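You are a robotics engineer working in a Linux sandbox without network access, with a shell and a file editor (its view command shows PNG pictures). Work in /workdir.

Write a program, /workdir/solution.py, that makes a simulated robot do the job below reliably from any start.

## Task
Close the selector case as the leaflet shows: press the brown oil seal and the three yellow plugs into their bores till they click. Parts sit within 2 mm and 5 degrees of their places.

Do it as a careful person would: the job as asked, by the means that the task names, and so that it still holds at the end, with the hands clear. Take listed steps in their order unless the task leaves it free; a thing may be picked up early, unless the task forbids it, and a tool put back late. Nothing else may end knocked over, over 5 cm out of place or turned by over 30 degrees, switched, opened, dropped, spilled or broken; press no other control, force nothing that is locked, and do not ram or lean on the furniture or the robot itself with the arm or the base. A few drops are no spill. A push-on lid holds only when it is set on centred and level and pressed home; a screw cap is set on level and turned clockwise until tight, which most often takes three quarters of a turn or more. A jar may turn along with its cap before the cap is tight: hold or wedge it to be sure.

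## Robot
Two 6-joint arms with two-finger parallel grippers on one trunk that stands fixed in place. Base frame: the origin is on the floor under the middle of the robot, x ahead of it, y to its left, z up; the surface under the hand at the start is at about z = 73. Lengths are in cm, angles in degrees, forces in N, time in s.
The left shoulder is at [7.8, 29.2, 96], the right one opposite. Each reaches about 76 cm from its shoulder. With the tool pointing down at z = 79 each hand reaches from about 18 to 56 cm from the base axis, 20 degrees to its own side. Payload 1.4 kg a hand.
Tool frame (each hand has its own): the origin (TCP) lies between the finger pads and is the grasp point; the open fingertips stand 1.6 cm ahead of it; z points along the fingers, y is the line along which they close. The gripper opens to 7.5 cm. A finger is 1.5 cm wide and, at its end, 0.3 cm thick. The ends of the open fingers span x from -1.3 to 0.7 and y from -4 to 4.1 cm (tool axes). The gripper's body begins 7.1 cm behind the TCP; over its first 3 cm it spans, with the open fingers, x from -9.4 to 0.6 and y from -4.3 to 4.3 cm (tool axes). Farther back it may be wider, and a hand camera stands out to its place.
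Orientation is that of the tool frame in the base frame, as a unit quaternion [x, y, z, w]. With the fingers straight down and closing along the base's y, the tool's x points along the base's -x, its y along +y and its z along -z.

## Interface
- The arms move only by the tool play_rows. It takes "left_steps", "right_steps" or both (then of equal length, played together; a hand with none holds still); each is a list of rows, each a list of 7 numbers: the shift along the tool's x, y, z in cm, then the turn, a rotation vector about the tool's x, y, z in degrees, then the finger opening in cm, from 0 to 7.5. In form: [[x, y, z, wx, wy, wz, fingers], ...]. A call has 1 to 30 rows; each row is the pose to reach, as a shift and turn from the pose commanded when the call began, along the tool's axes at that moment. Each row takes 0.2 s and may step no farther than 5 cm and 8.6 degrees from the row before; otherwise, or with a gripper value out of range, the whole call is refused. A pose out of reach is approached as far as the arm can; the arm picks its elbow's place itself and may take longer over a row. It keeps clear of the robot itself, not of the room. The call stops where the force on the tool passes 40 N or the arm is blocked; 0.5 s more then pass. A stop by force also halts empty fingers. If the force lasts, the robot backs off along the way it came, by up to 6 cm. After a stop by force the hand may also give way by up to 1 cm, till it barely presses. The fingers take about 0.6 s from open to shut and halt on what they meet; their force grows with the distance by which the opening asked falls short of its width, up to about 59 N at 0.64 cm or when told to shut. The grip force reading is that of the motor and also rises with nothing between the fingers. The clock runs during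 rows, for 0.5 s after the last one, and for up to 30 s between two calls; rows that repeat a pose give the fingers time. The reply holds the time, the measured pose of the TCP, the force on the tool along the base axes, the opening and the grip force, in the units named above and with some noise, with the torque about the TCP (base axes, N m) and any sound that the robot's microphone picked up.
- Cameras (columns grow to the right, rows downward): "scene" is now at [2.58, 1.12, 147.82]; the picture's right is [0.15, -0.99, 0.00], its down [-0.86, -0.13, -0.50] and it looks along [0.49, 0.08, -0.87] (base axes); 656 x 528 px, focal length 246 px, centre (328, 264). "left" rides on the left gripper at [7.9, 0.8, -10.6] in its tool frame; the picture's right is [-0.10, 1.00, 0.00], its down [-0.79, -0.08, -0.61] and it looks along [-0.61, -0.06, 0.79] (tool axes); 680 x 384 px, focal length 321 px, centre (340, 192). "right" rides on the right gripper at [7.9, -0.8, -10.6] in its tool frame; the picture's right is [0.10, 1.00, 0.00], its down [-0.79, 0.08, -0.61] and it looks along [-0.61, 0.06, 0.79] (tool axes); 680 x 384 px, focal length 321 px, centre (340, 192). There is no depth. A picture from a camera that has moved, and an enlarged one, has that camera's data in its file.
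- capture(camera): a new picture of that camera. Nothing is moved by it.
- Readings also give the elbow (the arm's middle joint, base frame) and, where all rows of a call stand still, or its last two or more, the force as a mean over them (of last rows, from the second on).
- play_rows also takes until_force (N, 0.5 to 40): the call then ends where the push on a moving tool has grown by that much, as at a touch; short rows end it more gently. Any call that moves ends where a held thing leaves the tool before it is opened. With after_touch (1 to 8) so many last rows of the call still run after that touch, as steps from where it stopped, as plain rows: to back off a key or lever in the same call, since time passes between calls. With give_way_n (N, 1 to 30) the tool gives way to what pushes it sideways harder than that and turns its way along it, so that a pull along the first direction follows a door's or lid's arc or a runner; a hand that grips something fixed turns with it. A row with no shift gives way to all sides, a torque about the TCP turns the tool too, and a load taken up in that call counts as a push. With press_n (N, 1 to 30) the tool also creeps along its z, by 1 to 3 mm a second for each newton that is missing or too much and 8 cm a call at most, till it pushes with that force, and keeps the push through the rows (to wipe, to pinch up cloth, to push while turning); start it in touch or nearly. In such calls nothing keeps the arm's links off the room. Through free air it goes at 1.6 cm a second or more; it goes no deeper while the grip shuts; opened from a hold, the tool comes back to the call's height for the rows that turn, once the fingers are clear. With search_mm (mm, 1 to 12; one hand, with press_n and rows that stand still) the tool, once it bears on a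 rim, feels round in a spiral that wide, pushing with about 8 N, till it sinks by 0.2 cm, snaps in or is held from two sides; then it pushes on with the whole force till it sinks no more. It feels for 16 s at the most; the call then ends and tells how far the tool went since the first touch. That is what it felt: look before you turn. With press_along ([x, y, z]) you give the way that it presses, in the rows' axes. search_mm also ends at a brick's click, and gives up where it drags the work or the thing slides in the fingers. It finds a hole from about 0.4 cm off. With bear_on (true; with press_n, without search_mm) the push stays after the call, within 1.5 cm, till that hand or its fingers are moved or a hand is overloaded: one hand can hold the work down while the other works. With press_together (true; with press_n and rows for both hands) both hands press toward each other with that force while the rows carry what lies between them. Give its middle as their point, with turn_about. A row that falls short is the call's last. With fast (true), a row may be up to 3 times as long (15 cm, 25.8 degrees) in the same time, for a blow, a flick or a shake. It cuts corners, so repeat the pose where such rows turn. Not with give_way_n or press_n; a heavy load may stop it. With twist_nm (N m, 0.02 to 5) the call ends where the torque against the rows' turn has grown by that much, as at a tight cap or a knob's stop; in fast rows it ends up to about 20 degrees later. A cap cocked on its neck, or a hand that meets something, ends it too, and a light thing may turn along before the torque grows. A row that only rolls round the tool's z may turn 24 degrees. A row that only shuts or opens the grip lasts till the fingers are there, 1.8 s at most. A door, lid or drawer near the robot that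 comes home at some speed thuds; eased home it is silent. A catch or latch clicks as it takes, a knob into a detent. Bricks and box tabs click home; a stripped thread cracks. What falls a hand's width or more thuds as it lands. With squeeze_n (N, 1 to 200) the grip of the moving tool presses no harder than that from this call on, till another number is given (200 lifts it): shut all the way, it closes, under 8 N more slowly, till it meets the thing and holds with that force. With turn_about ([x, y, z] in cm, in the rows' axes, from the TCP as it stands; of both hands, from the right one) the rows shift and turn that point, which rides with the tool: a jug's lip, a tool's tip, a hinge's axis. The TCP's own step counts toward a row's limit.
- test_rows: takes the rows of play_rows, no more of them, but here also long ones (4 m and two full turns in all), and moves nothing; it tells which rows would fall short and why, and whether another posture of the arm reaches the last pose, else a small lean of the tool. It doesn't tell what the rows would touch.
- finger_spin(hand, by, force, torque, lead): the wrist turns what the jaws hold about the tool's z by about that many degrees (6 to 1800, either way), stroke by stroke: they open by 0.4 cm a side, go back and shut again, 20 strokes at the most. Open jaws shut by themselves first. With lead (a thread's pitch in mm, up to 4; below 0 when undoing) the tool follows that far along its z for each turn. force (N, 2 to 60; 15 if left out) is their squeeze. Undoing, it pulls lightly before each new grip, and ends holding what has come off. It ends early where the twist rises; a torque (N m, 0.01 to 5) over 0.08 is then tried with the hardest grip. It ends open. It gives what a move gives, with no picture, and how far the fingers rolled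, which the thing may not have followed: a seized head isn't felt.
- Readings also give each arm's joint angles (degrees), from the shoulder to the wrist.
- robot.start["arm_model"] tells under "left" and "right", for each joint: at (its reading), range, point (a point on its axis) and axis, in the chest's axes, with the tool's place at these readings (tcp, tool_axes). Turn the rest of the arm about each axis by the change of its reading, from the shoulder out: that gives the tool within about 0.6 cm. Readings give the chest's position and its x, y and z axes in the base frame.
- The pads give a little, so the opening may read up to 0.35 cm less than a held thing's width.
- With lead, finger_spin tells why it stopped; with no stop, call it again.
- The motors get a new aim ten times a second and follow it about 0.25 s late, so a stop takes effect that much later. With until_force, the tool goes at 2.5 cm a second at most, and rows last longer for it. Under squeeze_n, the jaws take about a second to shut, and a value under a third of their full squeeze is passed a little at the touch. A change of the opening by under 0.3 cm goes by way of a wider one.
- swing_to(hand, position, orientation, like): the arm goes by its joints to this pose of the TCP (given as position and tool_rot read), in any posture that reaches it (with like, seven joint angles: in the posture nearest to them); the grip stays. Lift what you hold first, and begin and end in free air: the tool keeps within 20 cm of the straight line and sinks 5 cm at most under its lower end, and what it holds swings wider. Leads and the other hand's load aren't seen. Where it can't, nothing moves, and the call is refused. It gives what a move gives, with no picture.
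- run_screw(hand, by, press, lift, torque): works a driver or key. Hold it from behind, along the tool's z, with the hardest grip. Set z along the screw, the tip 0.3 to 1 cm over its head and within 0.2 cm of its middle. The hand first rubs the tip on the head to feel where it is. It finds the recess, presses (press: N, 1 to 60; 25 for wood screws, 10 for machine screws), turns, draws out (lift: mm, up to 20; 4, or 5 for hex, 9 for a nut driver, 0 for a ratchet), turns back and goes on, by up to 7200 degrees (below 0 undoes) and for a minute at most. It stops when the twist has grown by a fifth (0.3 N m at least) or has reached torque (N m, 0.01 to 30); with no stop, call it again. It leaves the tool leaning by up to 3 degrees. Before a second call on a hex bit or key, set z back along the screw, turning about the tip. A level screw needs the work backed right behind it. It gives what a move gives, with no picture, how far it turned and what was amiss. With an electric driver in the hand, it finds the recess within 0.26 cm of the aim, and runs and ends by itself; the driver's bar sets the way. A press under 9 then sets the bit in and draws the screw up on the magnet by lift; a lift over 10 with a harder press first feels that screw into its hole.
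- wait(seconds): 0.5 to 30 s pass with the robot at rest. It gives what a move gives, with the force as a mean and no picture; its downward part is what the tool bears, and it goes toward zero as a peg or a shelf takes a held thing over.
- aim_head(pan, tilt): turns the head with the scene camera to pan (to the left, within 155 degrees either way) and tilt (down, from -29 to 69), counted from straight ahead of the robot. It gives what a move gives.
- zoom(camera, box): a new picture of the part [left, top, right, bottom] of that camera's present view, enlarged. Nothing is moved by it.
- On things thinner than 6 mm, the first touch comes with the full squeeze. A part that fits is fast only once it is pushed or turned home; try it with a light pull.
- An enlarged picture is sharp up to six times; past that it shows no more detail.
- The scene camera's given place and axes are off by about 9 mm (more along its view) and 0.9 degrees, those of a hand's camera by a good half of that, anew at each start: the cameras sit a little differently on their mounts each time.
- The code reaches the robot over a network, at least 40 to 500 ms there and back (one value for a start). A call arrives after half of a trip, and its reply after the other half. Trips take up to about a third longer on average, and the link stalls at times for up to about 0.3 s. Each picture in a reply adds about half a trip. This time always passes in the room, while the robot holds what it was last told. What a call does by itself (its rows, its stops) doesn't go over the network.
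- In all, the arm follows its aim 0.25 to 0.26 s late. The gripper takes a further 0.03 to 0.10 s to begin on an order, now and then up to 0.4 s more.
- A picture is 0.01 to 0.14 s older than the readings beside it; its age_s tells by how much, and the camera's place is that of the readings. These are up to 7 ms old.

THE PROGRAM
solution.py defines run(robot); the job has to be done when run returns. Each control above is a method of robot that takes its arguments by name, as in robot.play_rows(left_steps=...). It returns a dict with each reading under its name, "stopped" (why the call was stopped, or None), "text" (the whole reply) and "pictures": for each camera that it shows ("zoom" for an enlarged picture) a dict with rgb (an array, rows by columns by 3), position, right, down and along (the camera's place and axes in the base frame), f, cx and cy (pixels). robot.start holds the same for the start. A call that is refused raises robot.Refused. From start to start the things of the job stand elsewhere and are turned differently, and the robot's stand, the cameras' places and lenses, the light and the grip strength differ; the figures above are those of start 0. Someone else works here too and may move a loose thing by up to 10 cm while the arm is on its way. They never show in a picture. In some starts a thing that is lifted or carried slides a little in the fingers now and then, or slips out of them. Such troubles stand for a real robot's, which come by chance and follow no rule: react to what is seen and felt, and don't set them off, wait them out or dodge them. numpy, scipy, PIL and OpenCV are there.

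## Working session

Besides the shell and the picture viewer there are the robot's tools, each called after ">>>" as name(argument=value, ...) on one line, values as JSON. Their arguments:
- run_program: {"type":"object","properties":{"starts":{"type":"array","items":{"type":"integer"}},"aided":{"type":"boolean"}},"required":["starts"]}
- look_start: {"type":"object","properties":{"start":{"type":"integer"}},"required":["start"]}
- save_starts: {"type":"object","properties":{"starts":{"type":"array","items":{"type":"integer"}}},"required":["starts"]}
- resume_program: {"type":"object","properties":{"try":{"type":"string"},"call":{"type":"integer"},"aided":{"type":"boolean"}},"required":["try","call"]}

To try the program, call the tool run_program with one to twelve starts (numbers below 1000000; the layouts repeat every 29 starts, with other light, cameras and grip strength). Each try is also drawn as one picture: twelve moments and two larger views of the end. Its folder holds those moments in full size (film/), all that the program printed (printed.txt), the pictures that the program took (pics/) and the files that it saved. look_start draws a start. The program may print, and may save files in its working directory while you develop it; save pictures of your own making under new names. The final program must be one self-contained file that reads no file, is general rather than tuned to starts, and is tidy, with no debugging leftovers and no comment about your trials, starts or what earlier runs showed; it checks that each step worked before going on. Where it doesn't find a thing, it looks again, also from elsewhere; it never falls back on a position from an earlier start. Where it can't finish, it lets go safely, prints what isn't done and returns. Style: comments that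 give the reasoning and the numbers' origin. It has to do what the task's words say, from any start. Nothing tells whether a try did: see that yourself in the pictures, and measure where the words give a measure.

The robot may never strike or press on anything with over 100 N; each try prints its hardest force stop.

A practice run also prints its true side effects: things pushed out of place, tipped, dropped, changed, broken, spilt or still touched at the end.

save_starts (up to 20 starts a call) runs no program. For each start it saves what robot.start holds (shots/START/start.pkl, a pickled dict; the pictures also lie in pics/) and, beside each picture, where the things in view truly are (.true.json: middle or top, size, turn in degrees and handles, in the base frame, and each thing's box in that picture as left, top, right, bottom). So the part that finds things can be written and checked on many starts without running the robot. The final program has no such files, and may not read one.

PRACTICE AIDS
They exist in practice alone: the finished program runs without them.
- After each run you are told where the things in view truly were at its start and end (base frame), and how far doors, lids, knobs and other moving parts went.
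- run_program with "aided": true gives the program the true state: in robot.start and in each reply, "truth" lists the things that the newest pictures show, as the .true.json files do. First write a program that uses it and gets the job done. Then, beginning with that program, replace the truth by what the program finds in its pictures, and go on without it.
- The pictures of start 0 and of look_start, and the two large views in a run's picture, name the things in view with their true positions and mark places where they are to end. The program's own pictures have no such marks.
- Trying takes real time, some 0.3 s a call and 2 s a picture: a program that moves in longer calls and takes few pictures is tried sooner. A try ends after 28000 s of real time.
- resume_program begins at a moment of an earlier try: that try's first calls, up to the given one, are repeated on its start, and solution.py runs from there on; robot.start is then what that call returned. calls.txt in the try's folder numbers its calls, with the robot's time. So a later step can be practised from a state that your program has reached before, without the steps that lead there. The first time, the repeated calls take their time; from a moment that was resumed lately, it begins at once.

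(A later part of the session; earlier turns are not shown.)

```bash
cd /workdir; cat src/c_models.py src/d_find.py
```

```text
TABLE_Z = 73.0
CASE_HEIGHT = 7.5
SCALE = 1.025
BORES = {"seal": (-4.969, 0.1, 1.981), "wide": (0.9, -1.853, 1.294), "far": (3.444, 2.055, 0.90), "near": (5.205, -2.054, 0.903)}
BORES = {k: tuple(SCALE * x for x in v) for k, v in BORES.items()}


def case_outline():
    pieces = [arc(x / SCALE, y / SCALE, 0, r / SCALE, int(50 * r), way=-1) for x, y, r in BORES.values()]
    for x, y, start in ((-7.895, 3.631, 30), (7.947, 3.614, -60), (-7.914, -3.41, 140), (7.946, -3.818, -130)):
        pieces += [arc(x, y, 0, 0.32, 20, way=-1), arc(x, y, 0, 0.871, 25, start, 190)]
    for x0, x1, y0, y1 in ((-1.839, 0.126, 0.486, 3.233), (0.511, 1.788, 0.483, 3.231),
                           (5.1, 6.678, 0.083, 3.224), (-2.237, -1.057, -3.716, -1.657)):
        c = 0.35  # the pockets' round corners are left out
        pieces += [stretch((x1 - c, y0, 0), (x0 + c, y0, 0), 8), stretch((x1, y1 - c, 0), (x1, y0 + c, 0), 16),
                   stretch((x0 + c, y1, 0), (x1 - c, y1, 0), 8), stretch((x0, y0 + c, 0), (x0, y1 - c, 0), 16)]
    pieces += [stretch((-3.2, -4.397, 0), (6, -4.397, 0), 50), stretch((6, 4.204, 0), (-3.2, 4.204, 0), 50),
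               stretch((7.551, -2.5, 0), (7.551, 2.4, 0), 30), arc(-4.948, 0.098, 0, 4.115, 30, 150, 60)]
    o = joined(pieces)
    return o._replace(points=o.points * SCALE)


CASE = case_outline()

Part = namedtuple("Part", "name layer radius height head chamfer rim")
SEAL = Part("oil seal", "brown", 2.0, 1.2, 1.08, 0.055, (1.621, 1.852))
WIDE = Part("wide plug", "yellow", 1.7, 1.7, 1.01, 0.09, (1.477,))
NARROW = Part("narrow plug", "yellow", 1.25, 1.7, 1.01, 0.08, (1.027,))


def facing(T):
    """The same round thing (camera frame), with its x turned toward the camera."""
    y = unit(np.cross(T[:3, 3], T[:3, 2]))
    return pose(np.c_[np.cross(y, T[:3, 2]), y, T[:3, 2]], T[:3, 3])


def part_outline(part, T):
    """A part's edges as they show at the pose T, which faces the camera."""
    eye, R = inv(T)[:3, 3], part.radius
    ring = arc(0, 0, 0, 1, 96, layer=part.layer)
    # The silhouette is, all round, the corner of the profile that stands out the most.
    profile = np.array([(R - part.chamfer, 0), (R, -part.chamfer), (R, -part.head)])
    r, z = profile[np.argmax((profile[:, 0] - ring.points[:, :1] * eye[0]) / (eye[2] - profile[:, 1]), 1)].T
    pieces = [ring._replace(points=np.c_[ring.points[:, :2] * r[:, None], z])]
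    if eye[0] > 2 * R:
        x = R * R / eye[0]
        y = math.sqrt(R * R - x * x)
        top, bottom = -0.2, 0.1 - part.head
        pieces += [stretch((x, y, bottom), (x, y, top), 14, part.layer), stretch((x, -y, top), (x, -y, bottom), 14, part.layer)]
    pieces.append(arc(0, 0, 0, part.rim[0], 72, way=-1))  # inside the rim or the band it is darker
    if part.layer == "brown":
        pieces += [arc(0, 0, 0, part.rim[1], 72), arc(0, 0, 0, part.rim[0], 48, layer="brown")]
    return joined(pieces)


def finger_outline(opening):
    """The edges of both dark fingers in the tool frame."""
    pad = [(0.65, 0, 1.6), (-0.454, 0, 1.6), (-1.726, 0, 0.143), (-3.344, 0, -3.0)]
    back = [(0.65, 0.314, 1.4), (0.65, 0.779, -1.041), (0.65, 2.065, -4.0)]
    one = joined([stretch(pad[0], pad[1], 10), stretch(pad[1], pad[2], 14), stretch(pad[2], pad[3], 24),
                  stretch(back[1], back[0], 20), stretch(back[2], back[1], 24),
                  stretch((0.65, 0.22, 1.54), (0.65, 0.04, 1.54), 6)])
    points = one.points + [0, opening / 2, 0]
    return joined([Outline(points * [1, s, 1], -one.tangents * [s, 1, s], one.layer) for s in (1, -1)])


LEAFLET_LEAN = 29


def leaflet_outline():
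    """Lower and side edges of the leaflet, which leans back; x along its foot, y behind it."""
    up = rot([-LEAFLET_LEAN, 0, 0]) @ [0, 0, 22]
    left, right = np.array([-21.0, 0, 0]), np.array([21.0, 0, 0])
    return joined([stretch(left + up, left, 40), stretch(left, right, 100), stretch(right, right + up, 40)])


LEAFLET = leaflet_outline()


def find_case(view, heading):
    """The case anywhere on the table around `heading`, turned any way (camera frame)."""
    middle = rot([0, 0, heading]) @ [52, 0, TABLE_Z + CASE_HEIGHT]
    flat = view.squared_to(pose(np.eye(3), middle), 42, 4)
    guesses = [inv(flat.T) @ pose(rot([0, 0, yaw]), middle) for yaw in range(0, 360, 6)]
    rough = search(flat, guesses, CASE, 140, (1, 1))
    return refine(view, inv(view.T) @ flat.T @ rough.T, CASE, (3, 2), (3, 2, 2))


def find_leaflet(view, case):
    """The middle of the leaflet's lower edge (base frame), looked for behind the case."""
    plane = case @ pose(np.eye(3), [0, 18, -CASE_HEIGHT])
    flat = view.squared_to(plane, 45, 3)
    guesses = [inv(flat.T) @ plane @ pose(rot([0, 0, yaw]), [x, 0, 0]) for yaw in range(-24, 25, 3) for x in (-12, 0, 12)]
    fit = search(flat, guesses, LEAFLET, 50, (2, 1), keep=6)
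    return fit._replace(T=flat.T @ fit.T)


def fit_part(view, part, T, reach, tilt=3):
    """A part near the pose T (camera frame), whose axis is known to about `tilt` degrees."""
    T = facing(T)
    fit = search(view, variants(T, (0.82, 0.88, 0.94, 1, 1.07, 1.14, 1.22)), part_outline(part, T), reach, (3, tilt))
    T = facing(fit.T)
    return refine(view, T, part_outline(part, T), (1, tilt), (3, 2, 2))


def coloured_spots(view, case):
    """Yellow and brown spots of a part's size on the table, as (layer, place)."""
    plane = shifted(case, [0, 0, 1.2 - CASE_HEIGHT])
    flat = view.squared_to(plane, 42, 5)
    grey = flat.layer("grey") + 10
    yellow, brown = flat.layer("yellow") / grey, flat.layer("brown") / grey
    # Bare table stays under 0.1 in `brown`, the seal is at 0.3 and more, the plugs at 0.7.
    mask = cv2.morphologyEx(np.uint8(brown > 0.2), cv2.MORPH_CLOSE, np.ones((3, 3)))
    count, labels, stats, middles = cv2.connectedComponentsWithStats(mask)
    spots = []
    for k in range(1, count):
        if 1 < stats[k, cv2.CC_STAT_AREA] / 25 < 40:
            layer = "yellow" if yellow[labels == k].sum() > 0.55 * brown[labels == k].sum() else "brown"
            spots.append((layer, apply(flat.T, flat.rays(middles[k]) * (flat.T[2, 3] - plane[2, 3]))))
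    return spots
```

```bash
cd /workdir; cat src/e_arm.py src/f_plan.py
```

```text
class Trouble(Exception):
    """A step did not work; the message tells what was seen or felt."""


class Link:
    """The robot, its newest readings, and each camera's colour cast."""

    def __init__(self, robot):
        self.robot, self.now, self.clicks = robot, dict(robot.start), 0
        self.gain = {name: View.of(picture).gain for name, picture in robot.start["pictures"].items()}

    def call(self, control, **arguments):
        try:
            reply = getattr(self.robot, control)(**arguments)
        except self.robot.Refused as refusal:
            raise Trouble(f"{control} was refused: {refusal}") from None
        self.now.update(reply)
        heard = [line for line in reply["text"].splitlines() if line.startswith("heard")]
        self.clicks += any("snap" in line or "click" in line for line in heard)
        return reply

    def capture(self, camera):
        return View.of(self.call("capture", camera=camera)["pictures"][camera], self.gain[camera])

    def zoom(self, camera, size, middle, times):
        half = size / np.clip(times, 1, 6) / 2
        middle = np.clip(middle, half, size - half)
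        box = [int(round(x)) for x in (*(middle - half), *(middle + half))]
        return View.of(self.call("zoom", camera=camera, box=box)["pictures"]["zoom"], self.gain[camera])


class Kinematics:
    JOINTS = [0, 1, 3, 4, 5, 6]  # the model lists a seventh joint, which can't move

    def __init__(self, start, side):
        model = start["arm_model"][side]
        chest = pose(nearest_rotation(np.array(start["chest axes"]).T), start["chest position"])
        self.at = np.array(model["at"])[self.JOINTS]
        self.limits = np.array(model["range"])[self.JOINTS]
        self.points = apply(chest, np.array(model["point"])[self.JOINTS])
        self.axes = unit(np.array(model["axis"])[self.JOINTS] @ chest[:3, :3].T)
        self.tool = chest @ pose(nearest_rotation(np.array(model["tool_axes"]).T), model["tcp"])

    def forward(self, q):
        """The tool's pose, and its shift and turn (cm, degrees) for a degree of each joint."""
        T, points, axes = np.eye(4), [], []
        for axis, point, angle in zip(self.axes, self.points, q - self.at):
            points.append(apply(T, point))
            axes.append(T[:3, :3] @ axis)
            R = rot(axis * angle)
            T = T @ pose(R, point - R @ point)
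        T = T @ self.tool
        return T, np.c_[np.radians(np.cross(axes, T[:3, 3] - points)), axes].T

    def solve(self, goal, q):
        """The joint angles near q that reach the goal, or None."""
        weight = np.repeat([1, 1 / 3], 3)  # three degrees count as a centimetre
        for _ in range(40):
            T, J = self.forward(q)
            miss = weight * np.r_[goal[:3, 3] - T[:3, 3], rotvec(goal[:3, :3] @ T[:3, :3].T)]
            if np.linalg.norm(miss) < 0.003:
                return q
            J = weight[:, None] * J
            step = J.T @ np.linalg.solve(J @ J.T + 1e-4 * np.eye(6), miss)
            q = np.clip(q + step * min(1, 20 / np.abs(step).max()), *self.limits.T)
        return None


class Arm:
    """One arm. Poses are true ones, in the frame of the survey, unless they are called read."""

    def __init__(self, link, side):
        self.link, self.side = link, side
        self.kin = Kinematics(link.robot.start, side)
        self.base = self.kin.points[0]
        self.opening = 7.5
        self.shift, self.twist = np.zeros(3), np.eye(3)  # true against read: place, and turn in the tool
        self.command = self.read
        # Friction leaves each joint this far behind its aim, moving up and moving down (degrees).
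        self.lag = {1: np.array([0.45, 1.65, 0.75, 1.2, 1.0, 0.9]), -1: -np.array([0.45, 2.2, 1.0, 1.3, 1.0, 0.9])}
        self.lens = View.of(link.robot.start["pictures"][side])
        self.mount = inv(self.read) @ self.lens.T

    def reading(self, name):
        return np.array(self.link.now[f"{self.side}_{name}"])

    @property
    def read(self):
        """The pose by the motors; joint angles and position together make up for their rounding."""
        return self.kin.forward(self.q)[0]

    @property
    def q(self):
        q = self.reading("joint angles")[Kinematics.JOINTS]
        T, J = self.kin.forward(q)
        return q + J[:3].T @ np.linalg.solve(J[:3] @ J[:3].T + 1e-3 * np.eye(3), self.reading("position") - T[:3, 3])

    @property
    def T(self):
        read = self.read
        return pose(read[:3, :3] @ self.twist, read[:3, 3] + self.shift)

    def as_read(self, T):
        return pose(T[:3, :3] @ self.twist.T, T[:3, 3] - self.shift)

    def correct(self, T):
        """The hand was seen to stand at T."""
        read = self.read
        self.shift, self.twist = T[:3, 3] - read[:3, 3], read[:3, :3].T @ T[:3, :3]

    def bearing(self, point):
        return math.degrees(math.atan2(point[1] - self.base[1], point[0] - self.base[0]))

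    def joints_for(self, T):
        return self.kin.solve(self.as_read(T), np.array([self.bearing(T[:3, 3]), 45.0, 70, 35, 90, 0]))

    def reaches(self, T):
        """With room to spare: the aim has to lead the soft arm by a few degrees."""
        q = self.joints_for(T)
        spare = np.array([4, 4, 18, 5, 4, 4])  # an elbow near straight gives no more reach
        return q is not None and np.all(q > self.kin.limits[:, 0] + spare) and np.all(q < self.kin.limits[:, 1] - 4)

    def drawn_in(self, T):
        """T, brought as little nearer to the shoulder as reaching it takes."""
        inward = unit((self.base - T[:3, 3]) * [1, 1, 0])
        for cm in range(25):
            if self.reaches(shifted(T, cm * inward)):
                return shifted(T, cm * inward)
        raise Trouble("a pose is out of reach")

    def play(self, commands, **options):
        """Command these read poses one after the other, with rows put between where a step is too long."""
        rows, last = [], self.command
        for T in commands:
            D = inv(last) @ T
            move, turn = D[:3, 3], rotvec(D[:3, :3])
            n = max(1, math.ceil(np.linalg.norm(move) / 3), math.ceil(np.linalg.norm(turn) / 6))
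            rows += [last @ pose(rot(turn * k / n), move * k / n) for k in range(1, n + 1)]
            last = T
        for k in range(0, len(rows), 30):
            steps = [inv(self.command) @ T for T in rows[k:k + 30]]
            steps = [[*map(float, D[:3, 3]), *map(float, rotvec(D[:3, :3])), self.opening] for D in steps]
            reply = self.link.call("play_rows", **{f"{self.side}_steps": steps}, **options)
            self.command = rows[k:k + 30][-1]
            if reply["stopped"]:
                break
        return reply

    def swing(self, T):
        """Go to T by the joints. Being absolute, this also makes the command known again after a press or stop."""
        read, q = self.as_read(T), self.joints_for(T)
        if q is None:
            raise Trouble("a pose is out of reach")
        reply = self.link.call("swing_to", hand=self.side, position=read[:3, 3].tolist(), like=np.insert(q, 2, 0).tolist(),
                               orientation=Rotation.from_matrix(read[:3, :3]).as_quat().tolist())
        self.command = read
        self.check(reply)
        self.link.call("wait", seconds=0.7)

    def check(self, reply):
        if reply["stopped"]:
            raise Trouble(f"the {self.side} arm was stopped: {reply['stopped']}")

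    def move(self, *poses):
        """Along straight lines; friction leaves it up to 2 cm short."""
        commands = [self.as_read(T) for T in poses]
        self.check(self.play(commands + commands[-1:]))

    def press(self, force, seconds=2.4, **options):
        down = (self.command[:3, :3].T @ self.read[:3, :3] @ self.T[:3, :3].T @ -UP).tolist()
        return self.play([self.command] * int(seconds * 5), press_n=force, press_along=down, **options)

    def grip(self, opening, **options):
        self.opening = float(opening)
        return self.play([self.command] * 4, **options)

    def settle_at(self, T):
        """Come down on T with a run-up of every joint."""
        target = self.joints_for(T)
        if target is None:
            raise Trouble("a pose is out of reach")
        J = self.kin.forward(target)[1]
        sinking = np.linalg.solve(J.T @ J + 1e-4 * np.eye(6), -J[2])
        way = np.where(sinking < -0.1, -1, 1)
        lag, backing = (np.where(w > 0, self.lag[1], self.lag[-1]) for w in (way, -way))
        run = way * np.maximum(np.abs(1.2 * sinking), [0.8, 1, 1, 1.2, 1.2, 1.2])
        aims = [target - run + backing] * 3 + [target + lag - run * k / 6 for k in (6, 5, 4, 3, 2, 1, 0, 0, 0)]
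        self.check(self.play([self.kin.forward(aim)[0] for aim in aims]))
        behind = target + lag - self.q
        for w in (1, -1):
            self.lag[w] += np.where(way == w, 0.4 * (behind - lag), 0)

    def look(self, at=None, half=None):
        """A picture of the hand camera; enlarged to `half` cm above and below the point `at` (camera frame)."""
        if at is None:
            view = self.link.capture(self.side)
        else:
            view = self.link.zoom(self.side, self.lens.size, self.lens.project(at), self.lens.size[1] / 2 / self.lens.f * at[2] / half)
        view.T = self.T @ self.mount
        return view

    def find_own_fingers(self):
        fit = search(self.look(), variants(inv(self.mount), (0.92, 0.96, 1, 1.04, 1.08)), finger_outline(7.5), 45, (1, 0.7))
        if fit.share < 0.5:
            raise Trouble(f"the {self.side} camera does not show its fingers")
        self.mount = inv(fit.T)


def hand_spheres(opening):
    """The hand as spheres (x, y, z, radius; tool frame): eight for the fingers, then body and camera."""
    finger = [(0.1, 0.1, 1.2, 0.5), (-0.5, 0.2, 0, 1.1), (-1.1, 0.5, -2, 1.7), (-1.8, 1.0, -4.5, 2.4)]
    spheres = [(x, side * (opening / 2 + y), z, r) for x, y, z, r in finger for side in (-1, 1)]
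    spheres += [(x, y, -9, 2.4) for x in (-7.4, -4.4, -1.4) for y in (-3, 0, 3)]
    spheres += [(-4.4, 0, -13, 3.5), (-4.4, 0, -17, 3.5), (4, 0, -11.5, 1.5), (8.5, 0, -11.4, 2.8)]
    return np.array(spheres + [(7.9 * k, 0, -10.6 * k, 0.3) for k in (0.3, 0.5, 0.7)])  # the line of sight


class Room:
    """What the hand must keep clear of, as boxes (frame, low corner, high corner)."""

    def __init__(self, case, leaflet):
        self.case, self.leaflet = case, leaflet
        table = -CASE_HEIGHT
        self.boxes = [(case, (-9.1, -4.9, table), (9.1, 4.7, 0)),
                      (case, (-12.6, -7.9, table), (11.5, 7.7, table + 1)),  # its plate
                      (case, (-99, -99, table), (-43, 99, 15)),  # the next job's fixture
                      (case, (43, -99, table), (99, 99, 99)),  # the wall
                      (np.eye(4), (-8, -41, 86), (15, 41, 100))]  # the robot's own shelf and shoulders
        if leaflet is not None:
            self.boxes.append((leaflet @ pose(rot([-LEAFLET_LEAN, 0, 0]), [0, 0, 0]), (-21, 0, 0), (21, 10, 31)))

    def clearance(self, T, opening, things=(), boxes=None):
        """The least gap between the hand at T and the room; `things` are parts, as (part, pose)."""
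        spheres = hand_spheres(opening)
        points, radii = apply(T, spheres[:, :3]), spheres[:, 3]
        gaps = [(points[:, 2] - radii)[8:-3] - TABLE_Z]  # the fingers are meant to come near the table
        for frame, low, high in self.boxes if boxes is None else boxes:
            local = apply(inv(frame), points)
            out = np.maximum(np.array(low) - local, local - high)
            gaps.append(np.linalg.norm(np.maximum(out, 0), axis=1) + np.minimum(out.max(1), 0) - radii)
        for part, W in things:
            local = points - W[:3, 3]
            out = np.c_[np.hypot(local[:, 0], local[:, 1]) - part.radius, local[:, 2]]
            gaps.append(np.linalg.norm(np.maximum(out, 0), axis=1) - radii)
        return np.concatenate(gaps).min()


GRIP_DEPTH = {"brown": 0.55, "yellow": 0.72}


def grasp_pose(part, top, heading, lean):
    """The hand's pose that holds the upright part whose top's middle is at `top`."""
    R = tool_axes(heading, lean)
    # The pads' lowest corner is their front one when leaning forward, else their back one.
    corner = np.array([np.interp(lean, (-10, 15), (-0.3, 0.45)), 0, 1.6])
    return pose(R, top - (GRIP_DEPTH[part.layer] - 0.2 * abs(math.sin(math.radians(lean)))) * UP - R @ corner)


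def holding(held, top, heading):
    """The hand's pose that has the part it holds (pose `held` in the tool) upright with its top at `top`."""
    R = tool_axes(heading, math.degrees(math.atan2(-held[0, 2], -held[2, 2])))
    R = turn_between(R @ held[:3, 2], UP) @ R
    return pose(R, top - R @ held[:3, 3])
```

```bash
cd /workdir; cat src/g_job.py dev/dbg.py dev/mk.sh; cat runs/013_start9/printed.txt
```

```text
Grasp = namedtuple("Grasp", "arm heading lean direct")
STEPS = [(SEAL, "seal"), (WIDE, "wide"), (NARROW, "far"), (NARROW, "near")]


class Job:
    def __init__(self, robot):
        self.link = Link(robot)
        self.arms = [Arm(self.link, side) for side in ("left", "right")]
        self.heading = robot.start["head pan, tilt"][0]
        self.lens = View.of(robot.start["pictures"]["scene"])
        self.head_mount = np.eye(4)
        self.placed, self.checked = {}, set()

    def park(self, arm):
        heading = self.heading if arm.base[1] * self.heading < 0 else self.heading / 3
        arm.swing(pose(tool_axes(heading, 35), np.r_[arm.base[:2], 110] + 23 * rot([0, 0, heading])[:, 0]))

    def scene(self, middle, f):
        view = self.link.zoom("scene", self.lens.size, middle, f / self.lens.f)
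        view.T = view.T @ self.head_mount
        return view

    def find_work(self):
        self.link.call("aim_head", pan=self.heading, tilt=57)
        view = self.scene(self.lens.size / 2, 560)
        fit = find_case(view, self.heading)
        T = view.T @ fit.T
        sight = T[:3, 3] - view.T[:3, 3]
        self.case = pose(turn_between(T[:3, 2], UP) @ T[:3, :3], T[:3, 3] + sight / sight[2] * (TABLE_Z + CASE_HEIGHT - T[2, 3]))
        self.head_mount = inv(view.T) @ self.case @ inv(fit.T)
        view.T = view.T @ self.head_mount
        T = find_leaflet(view, self.case).T
        sight = T[:3, 3] - view.T[:3, 3]
        self.room = Room(self.case, pose(turn_between(T[:3, 2], UP) @ T[:3, :3], T[:3, 3] + sight / sight[2] * (TABLE_Z - T[2, 3])))

    def bore(self, name):
        return apply(self.case, [*BORES[name][:2], 0])

    def find_parts(self):
        view = self.scene(self.lens.size / 2, 560)
        self.loose = []
        for layer, spot in coloured_spots(view, self.case):
            local = apply(inv(self.case), spot)
            if apply(inv(self.room.leaflet), spot)[1] > 0 or (abs(local[0]) < 11 and -7 < local[1] < 9):
                continue
            if any(np.linalg.norm(spot - W[:3, 3]) < 3 for _, W in self.loose):
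                continue
            near = self.scene(self.lens.project(apply(inv(view.T), spot)), 6 * self.lens.f)
            for part in (SEAL, WIDE, NARROW):
                if part.layer == layer:
                    fit = fit_part(near, part, inv(near.T) @ pose(np.eye(3), [*spot[:2], TABLE_Z + part.height]), 40, 1)
                    top = (near.T @ fit.T)[:3, 3]
                    note("scene", part.name, "%.2f %.2f" % fit[1:], top, keep("scene", near, (fit.T, part_outline(part, fit.T)))) #DBG
                    if fit.share > 0.5 and abs(top[2] - TABLE_Z - part.height) < 4:
                        sight = top - near.T[:3, 3]
                        self.loose.append((part, pose(np.eye(3), top + sight / sight[2] * (TABLE_Z + part.height - top[2]))))

    def see_case(self, arm, rough=False):
        view = arm.look()
        T = inv(view.T) @ self.case
        if rough:
            fit = search(view, variants(T, (0.8, 0.9, 1, 1.11, 1.24), (-6, 0, 6)), CASE, 100, (3, 5))
        else:
            fit = search(view, variants(T, (0.94, 1, 1.06)), CASE, 30, (1, 2))
        n = keep("case", view, (fit.T, CASE)) #DBG
        if fit.share < 0.4:
            raise Trouble("the hand camera does not show the case")
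        arm.correct(self.case @ inv(fit.T) @ inv(arm.mount))
        note("  case", n, "%.2f %.2f" % fit[1:], "shift", arm.shift, "twist", rotvec(arm.twist)) #DBG

    def see_part(self, arm, part, W, doubt, tilt=3):
        T = inv(arm.T @ arm.mount) @ W
        view = arm.look(T[:3, 3], part.radius + 0.6 + doubt)
        fit = fit_part(view, part, T, doubt * view.f / T[2, 3], tilt)
        n = keep("part", view, (fit.T, part_outline(part, fit.T))) #DBG
        note("  part", n, "%.2f %.2f" % fit[1:], (view.T @ fit.T)[:3, 3], np.degrees((view.T @ fit.T)[:2, 2]), "in tool", (arm.mount @ fit.T)[:3, 3], np.degrees((arm.mount @ fit.T)[:3, 2])) #DBG
        if fit.share < 0.45:
            raise Trouble(f"the hand camera does not show the {part.name} where it should be")
        return view.T @ fit.T

    def insert_heading(self, arm, part, held, bore):
        top = self.bore(bore) + part.height * UP
        others = [(p, pose(np.eye(3), self.bore(b) + UP)) for b, p in self.placed.items()]
        for turn in (0, -15, 15, -30, 30):
            heading = arm.bearing(top) + turn
            T = holding(held, top, heading)
            if (arm.reaches(shifted(T, 2 * UP)) and arm.reaches(shifted(T, -2 * UP))
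                    and self.room.clearance(shifted(T, -0.7 * UP), 2 * part.radius + 0.6, others, self.room.boxes[1:]) > 0.1):
                return heading
        return None

    def plan(self, part, W, bore):
        top, others = W[:3, 3], [thing for thing in self.loose if thing[1] is not W]
        options = []
        for arm in self.arms:
            distance = np.linalg.norm((top - arm.base)[:2])
            for lean in range(-30, 50, 5) if distance < 70 else ():
                held = inv(grasp_pose(part, top, 0, lean)) @ W
                direct = 5 <= lean <= 40 and self.insert_heading(arm, part, held, bore) is not None
                for turn in range(-120, 121, 10):
                    T = grasp_pose(part, top, arm.bearing(top) + turn, lean)
                    gap = min(self.room.clearance(shifted(T, dz * UP), 2 * part.radius + 2, others) for dz in (0, 3))
                    cost = abs(lean - 25) / 10 + abs(turn) / 30 + 4 * (not direct) + 3 * max(0, 2.2 - gap) + distance / 100
                    if gap > 0.3:
                        options.append((cost, gap, T, Grasp(arm, arm.bearing(top) + turn, lean, direct)))
        for cost, gap, T, grasp in sorted(options, key=lambda option: option[0]):
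            if grasp.arm.reaches(T) and grasp.arm.reaches(shifted(T, 1.5 * UP)):
                note("plan", grasp.arm.side, grasp[1:], "cost %.1f gap %.1f" % (cost, gap)) #DBG
                return grasp
        raise Trouble(f"no grasp reaches the {part.name}")

    def get_ready(self, arm):
        if arm.side not in self.checked:
            arm.find_own_fingers()
            heading = arm.bearing(self.case[:3, 3])
            arm.swing(arm.drawn_in(pose(tool_axes(heading, 20), self.case[:3, 3] + 12 * UP - 4 * rot([0, 0, heading])[:, 0])))
            self.see_case(arm, rough=True)
            self.checked.add(arm.side)

    def pick(self, part, W, grasp):
        arm = grasp.arm
        self.get_ready(arm)
        arm.grip(min(7.5, 2 * part.radius + 2))
        goal = grasp_pose(part, W[:3, 3], grasp.heading, grasp.lean)
        back = 6 * unit((goal @ arm.mount)[:3, 3] - W[:3, 3]) + 9 * UP
        arm.swing(arm.drawn_in(shifted(goal, back)))
        W = self.see_part(arm, part, W, 3)
        goal = grasp_pose(part, W[:3, 3], grasp.heading, grasp.lean)
        arm.move(arm.drawn_in(shifted(goal, 8 * UP)), arm.drawn_in(shifted(goal, 3 * UP)))
        arm.settle_at(shifted(goal, 1.5 * UP))
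        for _ in range(6):
            W = self.see_part(arm, part, W, 1.5)
            goal = grasp_pose(part, W[:3, 3], grasp.heading, grasp.lean)
            miss = rot([0, 0, -grasp.heading]) @ (arm.T[:3, 3] - goal[:3, 3])
            note("  grasp err", miss) #DBG
            if np.all(np.abs(miss) < [0.2, 0.3, 0.12]):
                break
            arm.settle_at(goal)
        arm.grip(0)
        note("  width", arm.reading("width"), arm.reading("finger_force")) #DBG
        if abs(arm.reading("width") - 2 * part.radius + 0.15) > 0.35:
            raise Trouble(f"the fingers did not close on the {part.name}")
        held = inv(arm.T) @ self.see_part(arm, part, W, 0.8)
        arm.move(*(arm.drawn_in(shifted(goal, dz * UP)) for dz in (3, 8, 13)))
        return inv(arm.T) @ self.see_part(arm, part, arm.T @ held, 0.8, 8)

    def offset(self, W, part, bore):
        """How far the part's foot is from its bore's mouth, and its tilt."""
        return apply(W, [0, 0, -part.height]) - self.bore(bore), angle_between(W[:3, 2], UP)

    def insert(self, arm, part, held, bore):
        heading = self.insert_heading(arm, part, held, bore)
        if heading is None:
            raise Trouble("the bore is out of reach")

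        def over(gap):
            return holding(held, self.bore(bore) + (part.height + gap) * UP, heading)

        def measure():
            nonlocal held
            self.see_case(arm)
            held = inv(arm.T) @ self.see_part(arm, part, arm.T @ held, 0.8, 8)
            off, tilt = self.offset(arm.T @ held, part, bore)
            note("  offset", rot([0, 0, -heading]) @ off, "tilt %.1f" % tilt, "F", arm.reading("ft_force"), "clicks", self.link.clicks) #DBG
            return off, tilt

        arm.swing(arm.drawn_in(over(5)))
        measure()
        arm.settle_at(over(1.5))
        measure()
        for _ in range(6):
            arm.settle_at(over(0.4))
            off, tilt = measure()
            if np.hypot(*off[:2]) < 0.09 and tilt < 1.5 and off[2] < 0.7:
                break
        clicks = self.link.clicks
        for force in (7, 15, 22, 30):
            note(" press", force) #DBG
            arm.press(force)
            measure()
            truth(self) #DBG
            if self.link.clicks > clicks:
                break
        arm.grip(2 * part.radius + 0.6)
        measure()
        arm.play([shifted(arm.command, 7 * UP)] * 2)
        self.placed[bore] = part


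def run(robot):
    job = Job(robot)
    for arm in job.arms:
        job.park(arm)
    job.find_work()
    for part, bore in STEPS:
        job.find_parts()
        note("==", part.name, bore) #DBG
        W = [W for p, W in job.loose if p is part][0]
        try:
            grasp = job.plan(part, W, bore)
            held = job.pick(part, W, grasp)
            job.insert(grasp.arm, part, held, bore)
        except Trouble as trouble:
            print("TROUBLE", trouble)
            return
        job.park(grasp.arm)

import pickle
np.set_printoptions(linewidth=200, suppress=True, precision=2)
_N = [0]
def note(*a): print(*a, flush=True)
def keep(tag, view, *items):
    _N[0] += 1
    pickle.dump(dict(rgb=np.uint8(view.rgb), f=view.f, centre=view.centre, T=view.T, gain=view.gain, items=[(T, tuple(o)) for T, o in items]), open(f"v{_N[0]:03d}_{tag}.pkl", "wb"))
    return _N[0]
def truth(job):
    for t in job.link.now.get("truth", []):
        if ("plug" in t["name"] or "seal" in t["name"]) and t["centre"][2] > 76: note("    truth", t["name"], t["centre"], t["tilt"], t["foot_top_z"])
_call = Link.call
def _logged(self, control, **kw):
    r = _call(self, control, **kw); self.n = getattr(self, "n", 0) + 1
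    extra = [l for l in r["text"].splitlines() if not l.startswith(("left", "right", "chest", "head pan", "time", "stops so far", "truth")) and l.strip()] if control not in ("zoom", "capture") else []
    if r.get("stopped") or extra: note("  !!", self.n, control, r.get("stopped"), extra)
    return r
Link.call = _logged
#!/bin/bash
# dev build: with debug lines; "mk.sh final": without
cd /workdir
if [ "$1" = final ]; then cat src/[a-z]_*.py | grep -v '#DBG' > solution.py; else cat src/[a-z]_*.py dev/dbg.py $1 > solution.py; fi
python -c "import solution"
scene wide plug 0.54 0.40 [71.16 21.67 58.9 ] 1
scene narrow plug 0.92 0.19 [59.75 18.24 74.13] 2
scene wide plug 0.95 0.16 [52.42 19.78 74.48] 3
scene narrow plug 0.77 0.13 [40.28 14.92 93.21] 4
scene wide plug 0.50 0.20 [56.2  -9.99 48.09] 5
scene narrow plug 0.95 0.12 [42.09 -7.34 74.48] 6
scene oil seal 0.96 0.15 [40.17  7.62 74.26] 7
== oil seal seal
plan left (-33.210347382875334, 25, True) cost 0.4 gap 4.3
  case 8 1.00 0.06 shift [ 1.44 -1.64 -0.02] twist [1.06 0.97 2.22]
  part 9 0.75 0.18 [40.35  7.57 74.05] [-0.31  0.34] in tool [ 0.07 -0.07 14.24] [-22.16   0.21 -52.83]
  part 10 0.96 0.18 [40.12  7.37 74.08] [-0.02 -0.15] in tool [ 0.96 -0.32  2.28] [-24.56  -0.26 -51.76]
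  grasp err [0.16 0.33 1.3 ]
  part 11 0.93 0.18 [40.13  7.3  74.22] [-0.12  0.03] in tool [ 0.11 -0.1   1.01] [-24.06  -0.11 -52.  ]
  grasp err [-0.06  0.1  -0.21]
  part 12 0.97 0.17 [40.11  7.38 74.1 ] [ 0.   -0.13] in tool [0.36 0.03 1.2 ] [-24.26  -0.32 -51.9 ]
  grasp err [ 0.09 -0.02  0.06]
  width 3.84 50.9
  part 13 0.87 0.22 [40.1   7.41 74.09] [-0.04 -0.37] in tool [ 0.33 -0.    1.19] [-24.29  -0.27 -51.89]
  part 14 0.87 0.23 [39.77  7.73 85.69] [ 0.88 -0.97] in tool [ 0.33 -0.    1.19] [-24.23  -0.3  -51.92]
  case 15 0.96 0.09 shift [ 1.42 -1.62  0.05] twist [1.11 1.   2.19]
  part 16 0.75 0.23 [55.14  4.42 87.42] [-0.84  0.13] in tool [ 0.34 -0.    1.16] [-24.3   -0.3  -51.89]
  offset [-0.06 -0.03  5.72] tilt 0.8 F [-11.4   5.3  -2.7] clicks 0
  case 17 0.88 0.09 shift [ 1.57 -1.35  0.06] twist [1.22 1.   1.98]
  part 18 0.85 0.24 [55.4   4.66 83.34] [-0.11  0.15] in tool [ 0.33 -0.    1.18] [-24.26  -0.27 -51.9 ]
  offset [0.05 0.29 1.64] tilt 0.2 F [-1.2  1.   2.5] clicks 0
  case 19 0.87 0.10 shift [ 1.59 -1.35  0.04] twist [1.26 1.03 2.02]
  part 20 0.85 0.23 [55.28  4.35 82.35] [-0.17 -0.06] in tool [ 0.34 -0.    1.17] [-24.32  -0.27 -51.88]
  offset [ 0.08 -0.04  0.65] tilt 0.2 F [1.  0.3 3.5] clicks 0
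  case 21 0.81 0.09 shift [ 1.58 -1.34  0.01] twist [1.25 1.04 1.96]
  part 22 0.85 0.23 [55.17  4.5  81.77] [ 0.24 -0.22] in tool [ 0.33 -0.    1.19] [-24.33  -0.26 -51.87]
  offset [-0.1   0.05  0.07] tilt 0.3 F [-2.1  2.2  1.6] clicks 0
  case 23 0.88 0.10 shift [ 1.6  -1.38  0.03] twist [1.33 1.   2.05]
  part 24 0.84 0.24 [55.4   4.42 82.31] [-0.34  0.25] in tool [ 0.33 -0.    1.19] [-24.33  -0.26 -51.87]
  offset [0.16 0.08 0.61] tilt 0.4 F [1.6 0.1 3.4] clicks 0
  case 25 0.87 0.09 shift [ 1.61 -1.39  0.05] twist [1.21 0.95 2.03]
  part 26 0.86 0.23 [55.18  4.32 82.24] [ 0.01 -0.05] in tool [ 0.33 -0.    1.19] [-24.35  -0.27 -51.86]
  offset [-0.   -0.11  0.54] tilt 0.0 F [-0.1  1.5  2.9] clicks 0
  case 27 0.87 0.10 shift [ 1.59 -1.37  0.05] twist [1.26 1.   1.98]
  part 28 0.85 0.24 [55.27  4.37 82.25] [-0.07  0.12] in tool [ 0.33 -0.    1.19] [-24.34  -0.26 -51.87]
  offset [ 0.06 -0.03  0.55] tilt 0.1 F [1.6 1.  3.3] clicks 0
 press 7
  case 29 0.84 0.09 shift [ 1.6  -1.35  0.1 ] twist [1.24 0.95 2.07]
  part 30 0.47 0.48 [55.53  4.18 81.29] [-1.24 -0.19] in tool [ 0.14 -0.06  1.48] [-23.47  -0.9  -52.26]
  offset [ 0.4  -0.06 -0.41] tilt 1.3 F [0.3 0.6 9.1] clicks 0
    truth oil seal [53.7, 6.2, 80.9] 0 [80.3, 81.5]
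 press 15
  case 31 0.83 0.09 shift [ 1.58 -1.34  0.23] twist [1.2  0.94 2.03]
  part 32 0.72 0.22 [55.26  4.41 81.15] [-0.23 -0.24] in tool [ 0.34 -0.    1.16] [-24.39  -0.28 -51.84]
  offset [ 0.04  0.01 -0.55] tilt 0.3 F [-0.3  1.3 17.2] clicks 0
    truth oil seal [53.7, 6.2, 80.5] 0 [79.9, 81.2]
 press 22
  case 33 0.82 0.09 shift [ 1.57 -1.32  0.33] twist [1.18 0.91 2.02]
  part 34 0.73 0.20 [55.26  4.41 81.15] [-0.27 -0.19] in tool [ 0.35 -0.    1.16] [-24.42  -0.24 -51.83]
  offset [ 0.04  0.01 -0.55] tilt 0.3 F [-3.4  2.5 22.8] clicks 0
    truth oil seal [53.7, 6.2, 80.5] 0 [79.9, 81.2]
 press 30
  case 35 0.83 0.09 shift [ 1.63 -1.32  0.66] twist [1.16 0.61 2.09]
  part 36 0.74 0.21 [55.27  4.4  81.14] [-0.3  -0.15] in tool [ 0.34 -0.01  1.17] [-24.43  -0.22 -51.83]
  offset [ 0.05  0.01 -0.56] tilt 0.3 F [-11.5   8.3  30.7] clicks 0
    truth oil seal [53.7, 6.2, 80.5] 0 [79.9, 81.2]
  !! 65 play_rows stopped in row 2 (left hand): the force on the tool passed its limit at 40 N (the readings are from after the stop); the commanded pose is now the measured one ['stopped in row 2 (left hand): the force on the tool passed its limit at 40 N (the readings are from after the stop); the commanded pose is now the measured one']
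  case 37 0.82 0.09 shift [ 1.58 -1.36 -0.  ] twist [1.21 1.05 1.99]
  part 38 0.78 0.19 [55.26  4.44 81.12] [ 0.18 -0.1 ] in tool [ 0.54 -0.36  1.11] [-25.01   0.08 -51.55]
  offset [ 0.01  0.03 -0.58] tilt 0.2 F [0.  0.5 3.3] clicks 0
scene wide plug 0.54 0.40 [71.25 21.7  58.77] 39
scene narrow plug 0.94 0.19 [59.7  18.23 74.19] 40
scene wide plug 0.94 0.17 [52.43 19.79 74.47] 41
scene narrow plug 0.77 0.14 [40.27 14.91 93.22] 42
scene wide plug 0.50 0.23 [ 56.28 -10.    47.94] 43
scene narrow plug 0.96 0.12 [42.11 -7.34 74.43] 44
== wide plug wide
plan left (-12.52340823097122, 25, True) cost 0.5 gap 4.2
  part 45 0.93 0.11 [52.34 19.86 74.48] [-0.2  -0.21] in tool [ 0.84  0.28 14.81] [-23.89  -0.8  -52.07]
  part 46 0.95 0.15 [52.29 19.73 74.57] [-0.   -0.12] in tool [ 0.69 -0.13  2.2 ] [-24.22  -0.13 -51.93]
  grasp err [-0.03  0.13  1.29]
  part 47 0.95 0.12 [52.29 19.74 74.55] [ 0.05 -0.14] in tool [ 0.17 -0.06  1.  ] [-24.4   -0.21 -51.84]
  grasp err [-0.01  0.06 -0.03]
  width 3.19 51.5
  part 48 0.75 0.14 [52.29 19.77 74.55] [-0.07 -0.26] in tool [ 0.13 -0.01  0.97] [-24.29  -0.18 -51.89]
  part 49 0.81 0.19 [51.97 19.9  85.91] [ 1.38 -0.5 ] in tool [ 0.12 -0.01  0.98] [-24.29  -0.17 -51.89]
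  case 50 0.85 0.09 shift [ 1.41 -1.65 -0.04] twist [1.31 0.92 2.45]
  part 51 0.80 0.17 [52.8  -2.23 87.76] [-0.97  0.39] in tool [ 0.12 -0.01  0.98] [-24.38  -0.14 -51.85]
  offset [ 0.05 -0.75  5.56] tilt 1.0 F [-11.1   5.6  -2.6] clicks 0
  case 52 0.69 0.12 shift [ 1.6  -1.38 -0.01] twist [1.18 0.97 2.09]
  part 53 0.77 0.18 [53.41 -1.31 83.74] [0.14 0.14] in tool [ 0.11 -0.01  0.99] [-24.29  -0.18 -51.89]
  offset [0.02 0.34 1.54] tilt 0.2 F [ 2.1 -0.2  3.3] clicks 0
  case 54 0.71 0.11 shift [ 1.58 -1.37 -0.  ] twist [1.22 1.06 2.09]
  part 55 0.79 0.15 [53.19 -1.6  82.81] [-0.17 -0.01] in tool [ 0.11 -0.01  0.99] [-24.28  -0.16 -51.9 ]
  offset [-0.   -0.02  0.61] tilt 0.2 F [0.6 0.9 2.3] clicks 0
 press 7
  !! 98 play_rows None ['heard: snap']
  case 56 0.66 0.12 shift [ 1.59 -1.33  0.04] twist [1.18 1.03 2.06]
  part 57 0.79 0.18 [53.23 -1.61 81.5 ] [-0.15 -0.21] in tool [ 0.11 -0.    0.99] [-24.23  -0.18 -51.92]
  offset [ 0.03 -0.   -0.7 ] tilt 0.3 F [ 0.8  1.1 11. ] clicks 1
    truth oil seal [53.7, 6.2, 80.5] 0 [79.9, 81.1]
    truth wide bore plug [51.7, 0.2, 80.7] 0 [79.8, 81.5]
  case 58 0.66 0.13 shift [ 1.62 -1.34  0.04] twist [1.08 0.97 2.06]
  part 59 0.75 0.47 [53.26 -1.63 81.47] [-0.33  0.23] in tool [ 0.17 -0.04  0.89] [-24.19   0.22 -51.94]
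  offset [ 0.08 -0.01 -0.73] tilt 0.4 F [1.3 0.  8.4] clicks 1
scene wide plug 0.54 0.39 [71.3  21.71 58.7 ] 60
scene narrow plug 0.92 0.19 [59.72 18.24 74.17] 61
scene wide plug 0.46 0.33 [50.16 -8.64 59.06] 62
scene narrow plug 0.95 0.12 [42.1  -7.34 74.46] 63
== narrow plug far
plan left (-12.575123331591513, 30, True) cost 1.0 gap 3.2
  part 64 0.90 0.10 [59.53 18.25 74.57] [-0.48 -0.25] in tool [-0.27  0.37 14.27] [-26.54  -0.81 -50.77]
  part 65 0.97 0.10 [59.42 18.09 74.63] [-0.19 -0.27] in tool [ 0.8  -0.26  2.19] [-28.27  -0.36 -49.83]
  grasp err [0.02 0.26 1.31]
  part 66 0.98 0.10 [59.4  18.09 74.62] [-0.13 -0.18] in tool [0.18 0.02 1.09] [-28.61  -0.09 -49.64]
  grasp err [ 0.02 -0.02  0.04]
  width 2.35 50.7
  part 67 0.73 0.11 [59.43 18.05 74.63] [0.3  0.29] in tool [ 0.15 -0.    1.07] [-28.93   0.61 -49.45]
  part 68 0.77 0.16 [59.08 18.27 85.43] [ 2.21 -0.08] in tool [ 0.14 -0.    1.08] [-28.97   0.6  -49.43]
  case 69 0.53 0.10 shift [ 1.4  -1.63 -0.07] twist [1.36 1.03 2.35]
  part 70 0.77 0.15 [56.84 -4.94 87.96] [-0.62  0.78] in tool [ 0.14 -0.    1.09] [-28.91   0.55 -49.47]
  offset [ 0.13 -0.81  5.76] tilt 1.0 F [-12.8   9.1  -3.1] clicks 1
  case 71 0.82 0.09 shift [ 1.63 -1.33 -0.07] twist [1.18 1.08 2.12]
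  part 72 0.63 0.14 [57.45 -3.94 83.97] [ 0.04 -0.  ] in tool [ 0.14 -0.    1.09] [-29.06   0.55 -49.38]
  offset [0.05 0.36 1.77] tilt 0.0 F [0.9 0.5 3.2] clicks 1
  case 73 0.74 0.10 shift [ 1.62 -1.32 -0.07] twist [1.28 1.15 2.2 ]
  part 74 0.67 0.16 [57.14 -4.18 82.54] [0.06 0.06] in tool [ 0.14 -0.    1.08] [-28.95   0.6  -49.44]
  offset [-0.07 -0.01  0.34] tilt 0.1 F [1.  0.5 2.8] clicks 1
 press 7
  case 75 0.67 0.10 shift [ 1.64 -1.29  0.02] twist [1.21 1.05 2.12]
  part 76 0.66 0.21 [57.23 -4.24 81.99] [-0.33  0.19] in tool [ 0.14 -0.    1.08] [-28.93   0.68 -49.45]
  offset [ 0.05 -0.01 -0.21] tilt 0.4 F [1.  0.5 8.8] clicks 1
    truth oil seal [53.7, 6.2, 80.5] 0 [79.9, 81.1]
    truth wide bore plug [51.7, 0.2, 80.7] 0 [79.8, 81.5]
    truth narrow bore plug [55.7, -2.4, 81.1] 0 [80.3, 82.0]
 press 15
  !! 136 play_rows None ['heard: snap']
  case 77 0.61 0.12 shift [ 1.62 -1.27  0.14] twist [1.21 0.98 2.07]
  part 78 0.64 0.32 [57.29 -4.28 81.45] [-0.46  0.26] in tool [0.1  0.   1.14] [-28.99   0.82 -49.41]
  offset [ 0.13 -0.01 -0.75] tilt 0.5 F [-3.1  3.6 16.4] clicks 2
    truth oil seal [53.7, 6.2, 80.5] 0 [79.9, 81.1]
    truth wide bore plug [51.7, 0.2, 80.7] 0 [79.8, 81.5]
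    truth narrow bore plug [55.7, -2.4, 80.6] 0 [79.8, 81.5]
  case 79 0.58 0.11 shift [ 1.62 -1.28  0.14] twist [1.16 0.97 2.04]
  part 80 0.78 0.19 [57.24 -4.25 81.48] [-0.09  0.29] in tool [ 0.28 -0.08  0.84] [-29.73   1.01 -48.97]
  offset [ 0.06 -0.01 -0.72] tilt 0.3 F [-1.2  3.9 17.1] clicks 2
scene wide plug 0.42 0.47 [50.04 -9.06 59.17] 81
scene narrow plug 0.96 0.12 [42.11 -7.34 74.44] 82
== narrow plug near
plan right (32.239900367197144, 25, True) cost 0.4 gap 3.1
  case 83 0.79 0.11 shift [ 1.08 -1.43  0.18] twist [-0.09 -0.89 -0.41]
  part 84 0.91 0.11 [41.88 -7.27 74.49] [-0.24 -0.15] in tool [-2.02  0.23 13.34] [-20.54   0.61 -53.48]
  part 85 0.95 0.10 [41.75 -7.21 74.47] [-0.07  0.  ] in tool [0.85 0.08 2.24] [-24.12   0.43 -51.97]
  grasp err [ 0.1  -0.1   1.39]
  part 86 0.94 0.12 [41.78 -7.15 74.45] [-0.16  0.05] in tool [0.01 0.05 0.98] [-24.02   0.13 -52.02]
  grasp err [-0.13 -0.05 -0.11]
  width 2.33 50.5
  part 87 0.67 0.14 [41.79 -7.19 74.46] [-0.33  0.55] in tool [-0.01 -0.    0.95] [-24.07   0.62 -51.99]
  part 88 0.71 0.16 [41.75 -7.31 86.18] [0.64 0.88] in tool [-0.02 -0.    0.97] [-24.09   0.41 -51.98]
  case 89 0.78 0.11 shift [ 1.22 -1.48  0.38] twist [-0.14 -1.02 -0.36]
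  part 90 0.74 0.13 [53.27 -6.06 87.99] [-1.34 -0.3 ] in tool [-0.03 -0.    0.97] [-24.14   0.44 -51.96]
  offset [ 0.27 -0.2   5.79] tilt 1.4 F [-8.9 -4.6 -1.6] clicks 2
  case 91 0.71 0.10 shift [ 1.35 -1.69  0.36] twist [-0.18 -0.98 -0.19]
  part 92 0.39 0.39 [52.88 -6.33 83.89] [-3.21 -1.12] in tool [ 0.15 -0.02  0.61] [-20.99   0.96 -53.3 ]
TROUBLE the hand camera does not show the narrow plug where it should be
```

```bash
cd /workdir; ls runs runs/013_start9 | head -150; cat start0/pics/000_scene.json; ls start0 start0/pics shots | head -60; cat dev/show.py dev/lib.py
```

```text
runs:
002_start12
003_start5
004_start0
005_start0
006_start0
007_start0
007_start4
008_start0
008_start1
008_start2
008_start3
008_start4
008_start5
008_start6
008_start7
008_start8
008_start9
009_start10
009_start11
009_start12
009_start13
009_start14
009_start15
009_start16
009_start17
009_start18
009_start19
010_start0
010_start4
010_start7
011_start0
011_start4
012_start8
013_start8
013_start9

runs/013_start9:
calls.txt
film
film.png
pics
printed.txt
solution.py
v001_scene.pkl
v002_scene.pkl
v003_scene.pkl
v004_scene.pkl
v005_scene.pkl
v006_scene.pkl
v007_scene.pkl
v008_case.pkl
v009_part.pkl
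v010_part.pkl
v011_part.pkl
v012_part.pkl
v013_part.pkl
v014_part.pkl
v015_case.pkl
v016_part.pkl
v017_case.pkl
v018_part.pkl
v019_case.pkl
v020_part.pkl
v021_case.pkl
v022_part.pkl
v023_case.pkl
v024_part.pkl
v025_case.pkl
v026_part.pkl
v027_case.pkl
v028_part.pkl
v029_case.pkl
v030_part.pkl
v031_case.pkl
v032_part.pkl
v033_case.pkl
v034_part.pkl
v035_case.pkl
v036_part.pkl
v037_case.pkl
v038_part.pkl
v039_scene.pkl
v040_scene.pkl
v041_scene.pkl
v042_scene.pkl
v043_scene.pkl
v044_scene.pkl
v045_part.pkl
v046_part.pkl
v047_part.pkl
v048_part.pkl
v049_part.pkl
v050_case.pkl
v051_part.pkl
v052_case.pkl
v053_part.pkl
v054_case.pkl
v055_part.pkl
v056_case.pkl
v057_part.pkl
v058_case.pkl
v059_part.pkl
v060_scene.pkl
v061_scene.pkl
v062_scene.pkl
v063_scene.pkl
v064_part.pkl
v065_part.pkl
v066_part.pkl
v067_part.pkl
v068_part.pkl
v069_case.pkl
v070_part.pkl
v071_case.pkl
v072_part.pkl
v073_case.pkl
v074_part.pkl
v075_case.pkl
v076_part.pkl
v077_case.pkl
v078_part.pkl
v079_case.pkl
v080_part.pkl
v081_scene.pkl
v082_scene.pkl
v083_case.pkl
v084_part.pkl
v085_part.pkl
v086_part.pkl
v087_part.pkl
v088_part.pkl
v089_case.pkl
v090_part.pkl
v091_case.pkl
v092_part.pkl
{"position": [2.58, 1.12, 147.82], "right": [0.1529, -0.9882, 0.0], "down": [-0.858, -0.1327, -0.4961], "along": [0.4903, 0.0759, -0.8682], "f": 245.7, "cx": 328.0, "cy": 264.0, "age_s": 0.116}shots:
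0
1
10
11
12
13
14
15
16
17
18
19
2
3
4
5
6
7
8
9

start0:
pics

start0/pics:
000_left.json
000_left.png
000_right.json
000_right.png
000_scene.json
000_scene.png
from lib import *
def loadv(f):
    d=pickle.load(open(f,'rb')); return View(np.float32(d['rgb']),d['f'],d['centre'],d['T'],d['gain']),[(T,Outline(*o)) for T,o in d['items']]
def pick(run,n): return glob.glob(f'/workdir/runs/{run}/v{int(n):03d}_*.pkl')[0]
if __name__=='__main__':
    run=sys.argv[1]; ims=[]
    for n in sys.argv[2:]:
        raw=n.endswith('r'); f=pick(run,n.rstrip('r')); v,it=loadv(f)
        im=draw(v,[] if raw else it); cv2.putText(im,n,(5,20),0,0.7,(0,255,0),2); ims.append(im)
    sheet(ims,3 if len(ims)>4 else 2)
import pickle,glob,json,time,sys,os
for _f in sorted(glob.glob('/workdir/src/[a-f]_*.py')): exec(compile(open(_f).read(),_f,'exec'))
np.set_printoptions(linewidth=200,suppress=True,precision=2)
def load(f,gain=None):
    p,st=pickle.load(open(f,'rb')); return View.of(p,gain),st
def draw(view,items,name=None,scale=1):
    im=cv2.resize(np.uint8(np.clip(view.rgb,0,255)),None,fx=scale,fy=scale,interpolation=cv2.INTER_CUBIC)
    for k,(T,o) in enumerate(items):
        for u in (view.project(apply(T,o.points))+.5)*scale-.5:
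            if np.all(np.abs(u)<1e4): cv2.circle(im,(int(round(u[0]*16)),int(round(u[1]*16))),10,[(255,0,0),(0,255,255),(0,255,0),(255,0,255),(0,0,255)][k%5],-1,cv2.LINE_AA,4)
    if name: cv2.imwrite(name,im[...,::-1])
    return im
def sheet(ims,cols,name='/workdir/pics/z.png',width=2000):
    h=max(i.shape[0] for i in ims);w=max(i.shape[1] for i in ims)
    W=np.zeros((h*((len(ims)+cols-1)//cols),w*cols,3),np.uint8)
    for k,i in enumerate(ims): W[k//cols*h:k//cols*h+i.shape[0],k%cols*w:k%cols*w+i.shape[1]]=i
    if W.shape[1]>width: W=cv2.resize(W,None,fx=width/W.shape[1],fy=width/W.shape[1],interpolation=cv2.INTER_AREA)
    cv2.imwrite(name,W[...,::-1])
def survey_dir(s): return f'/workdir/runs/00{8 if s<10 else 9}_start{s}/'
```

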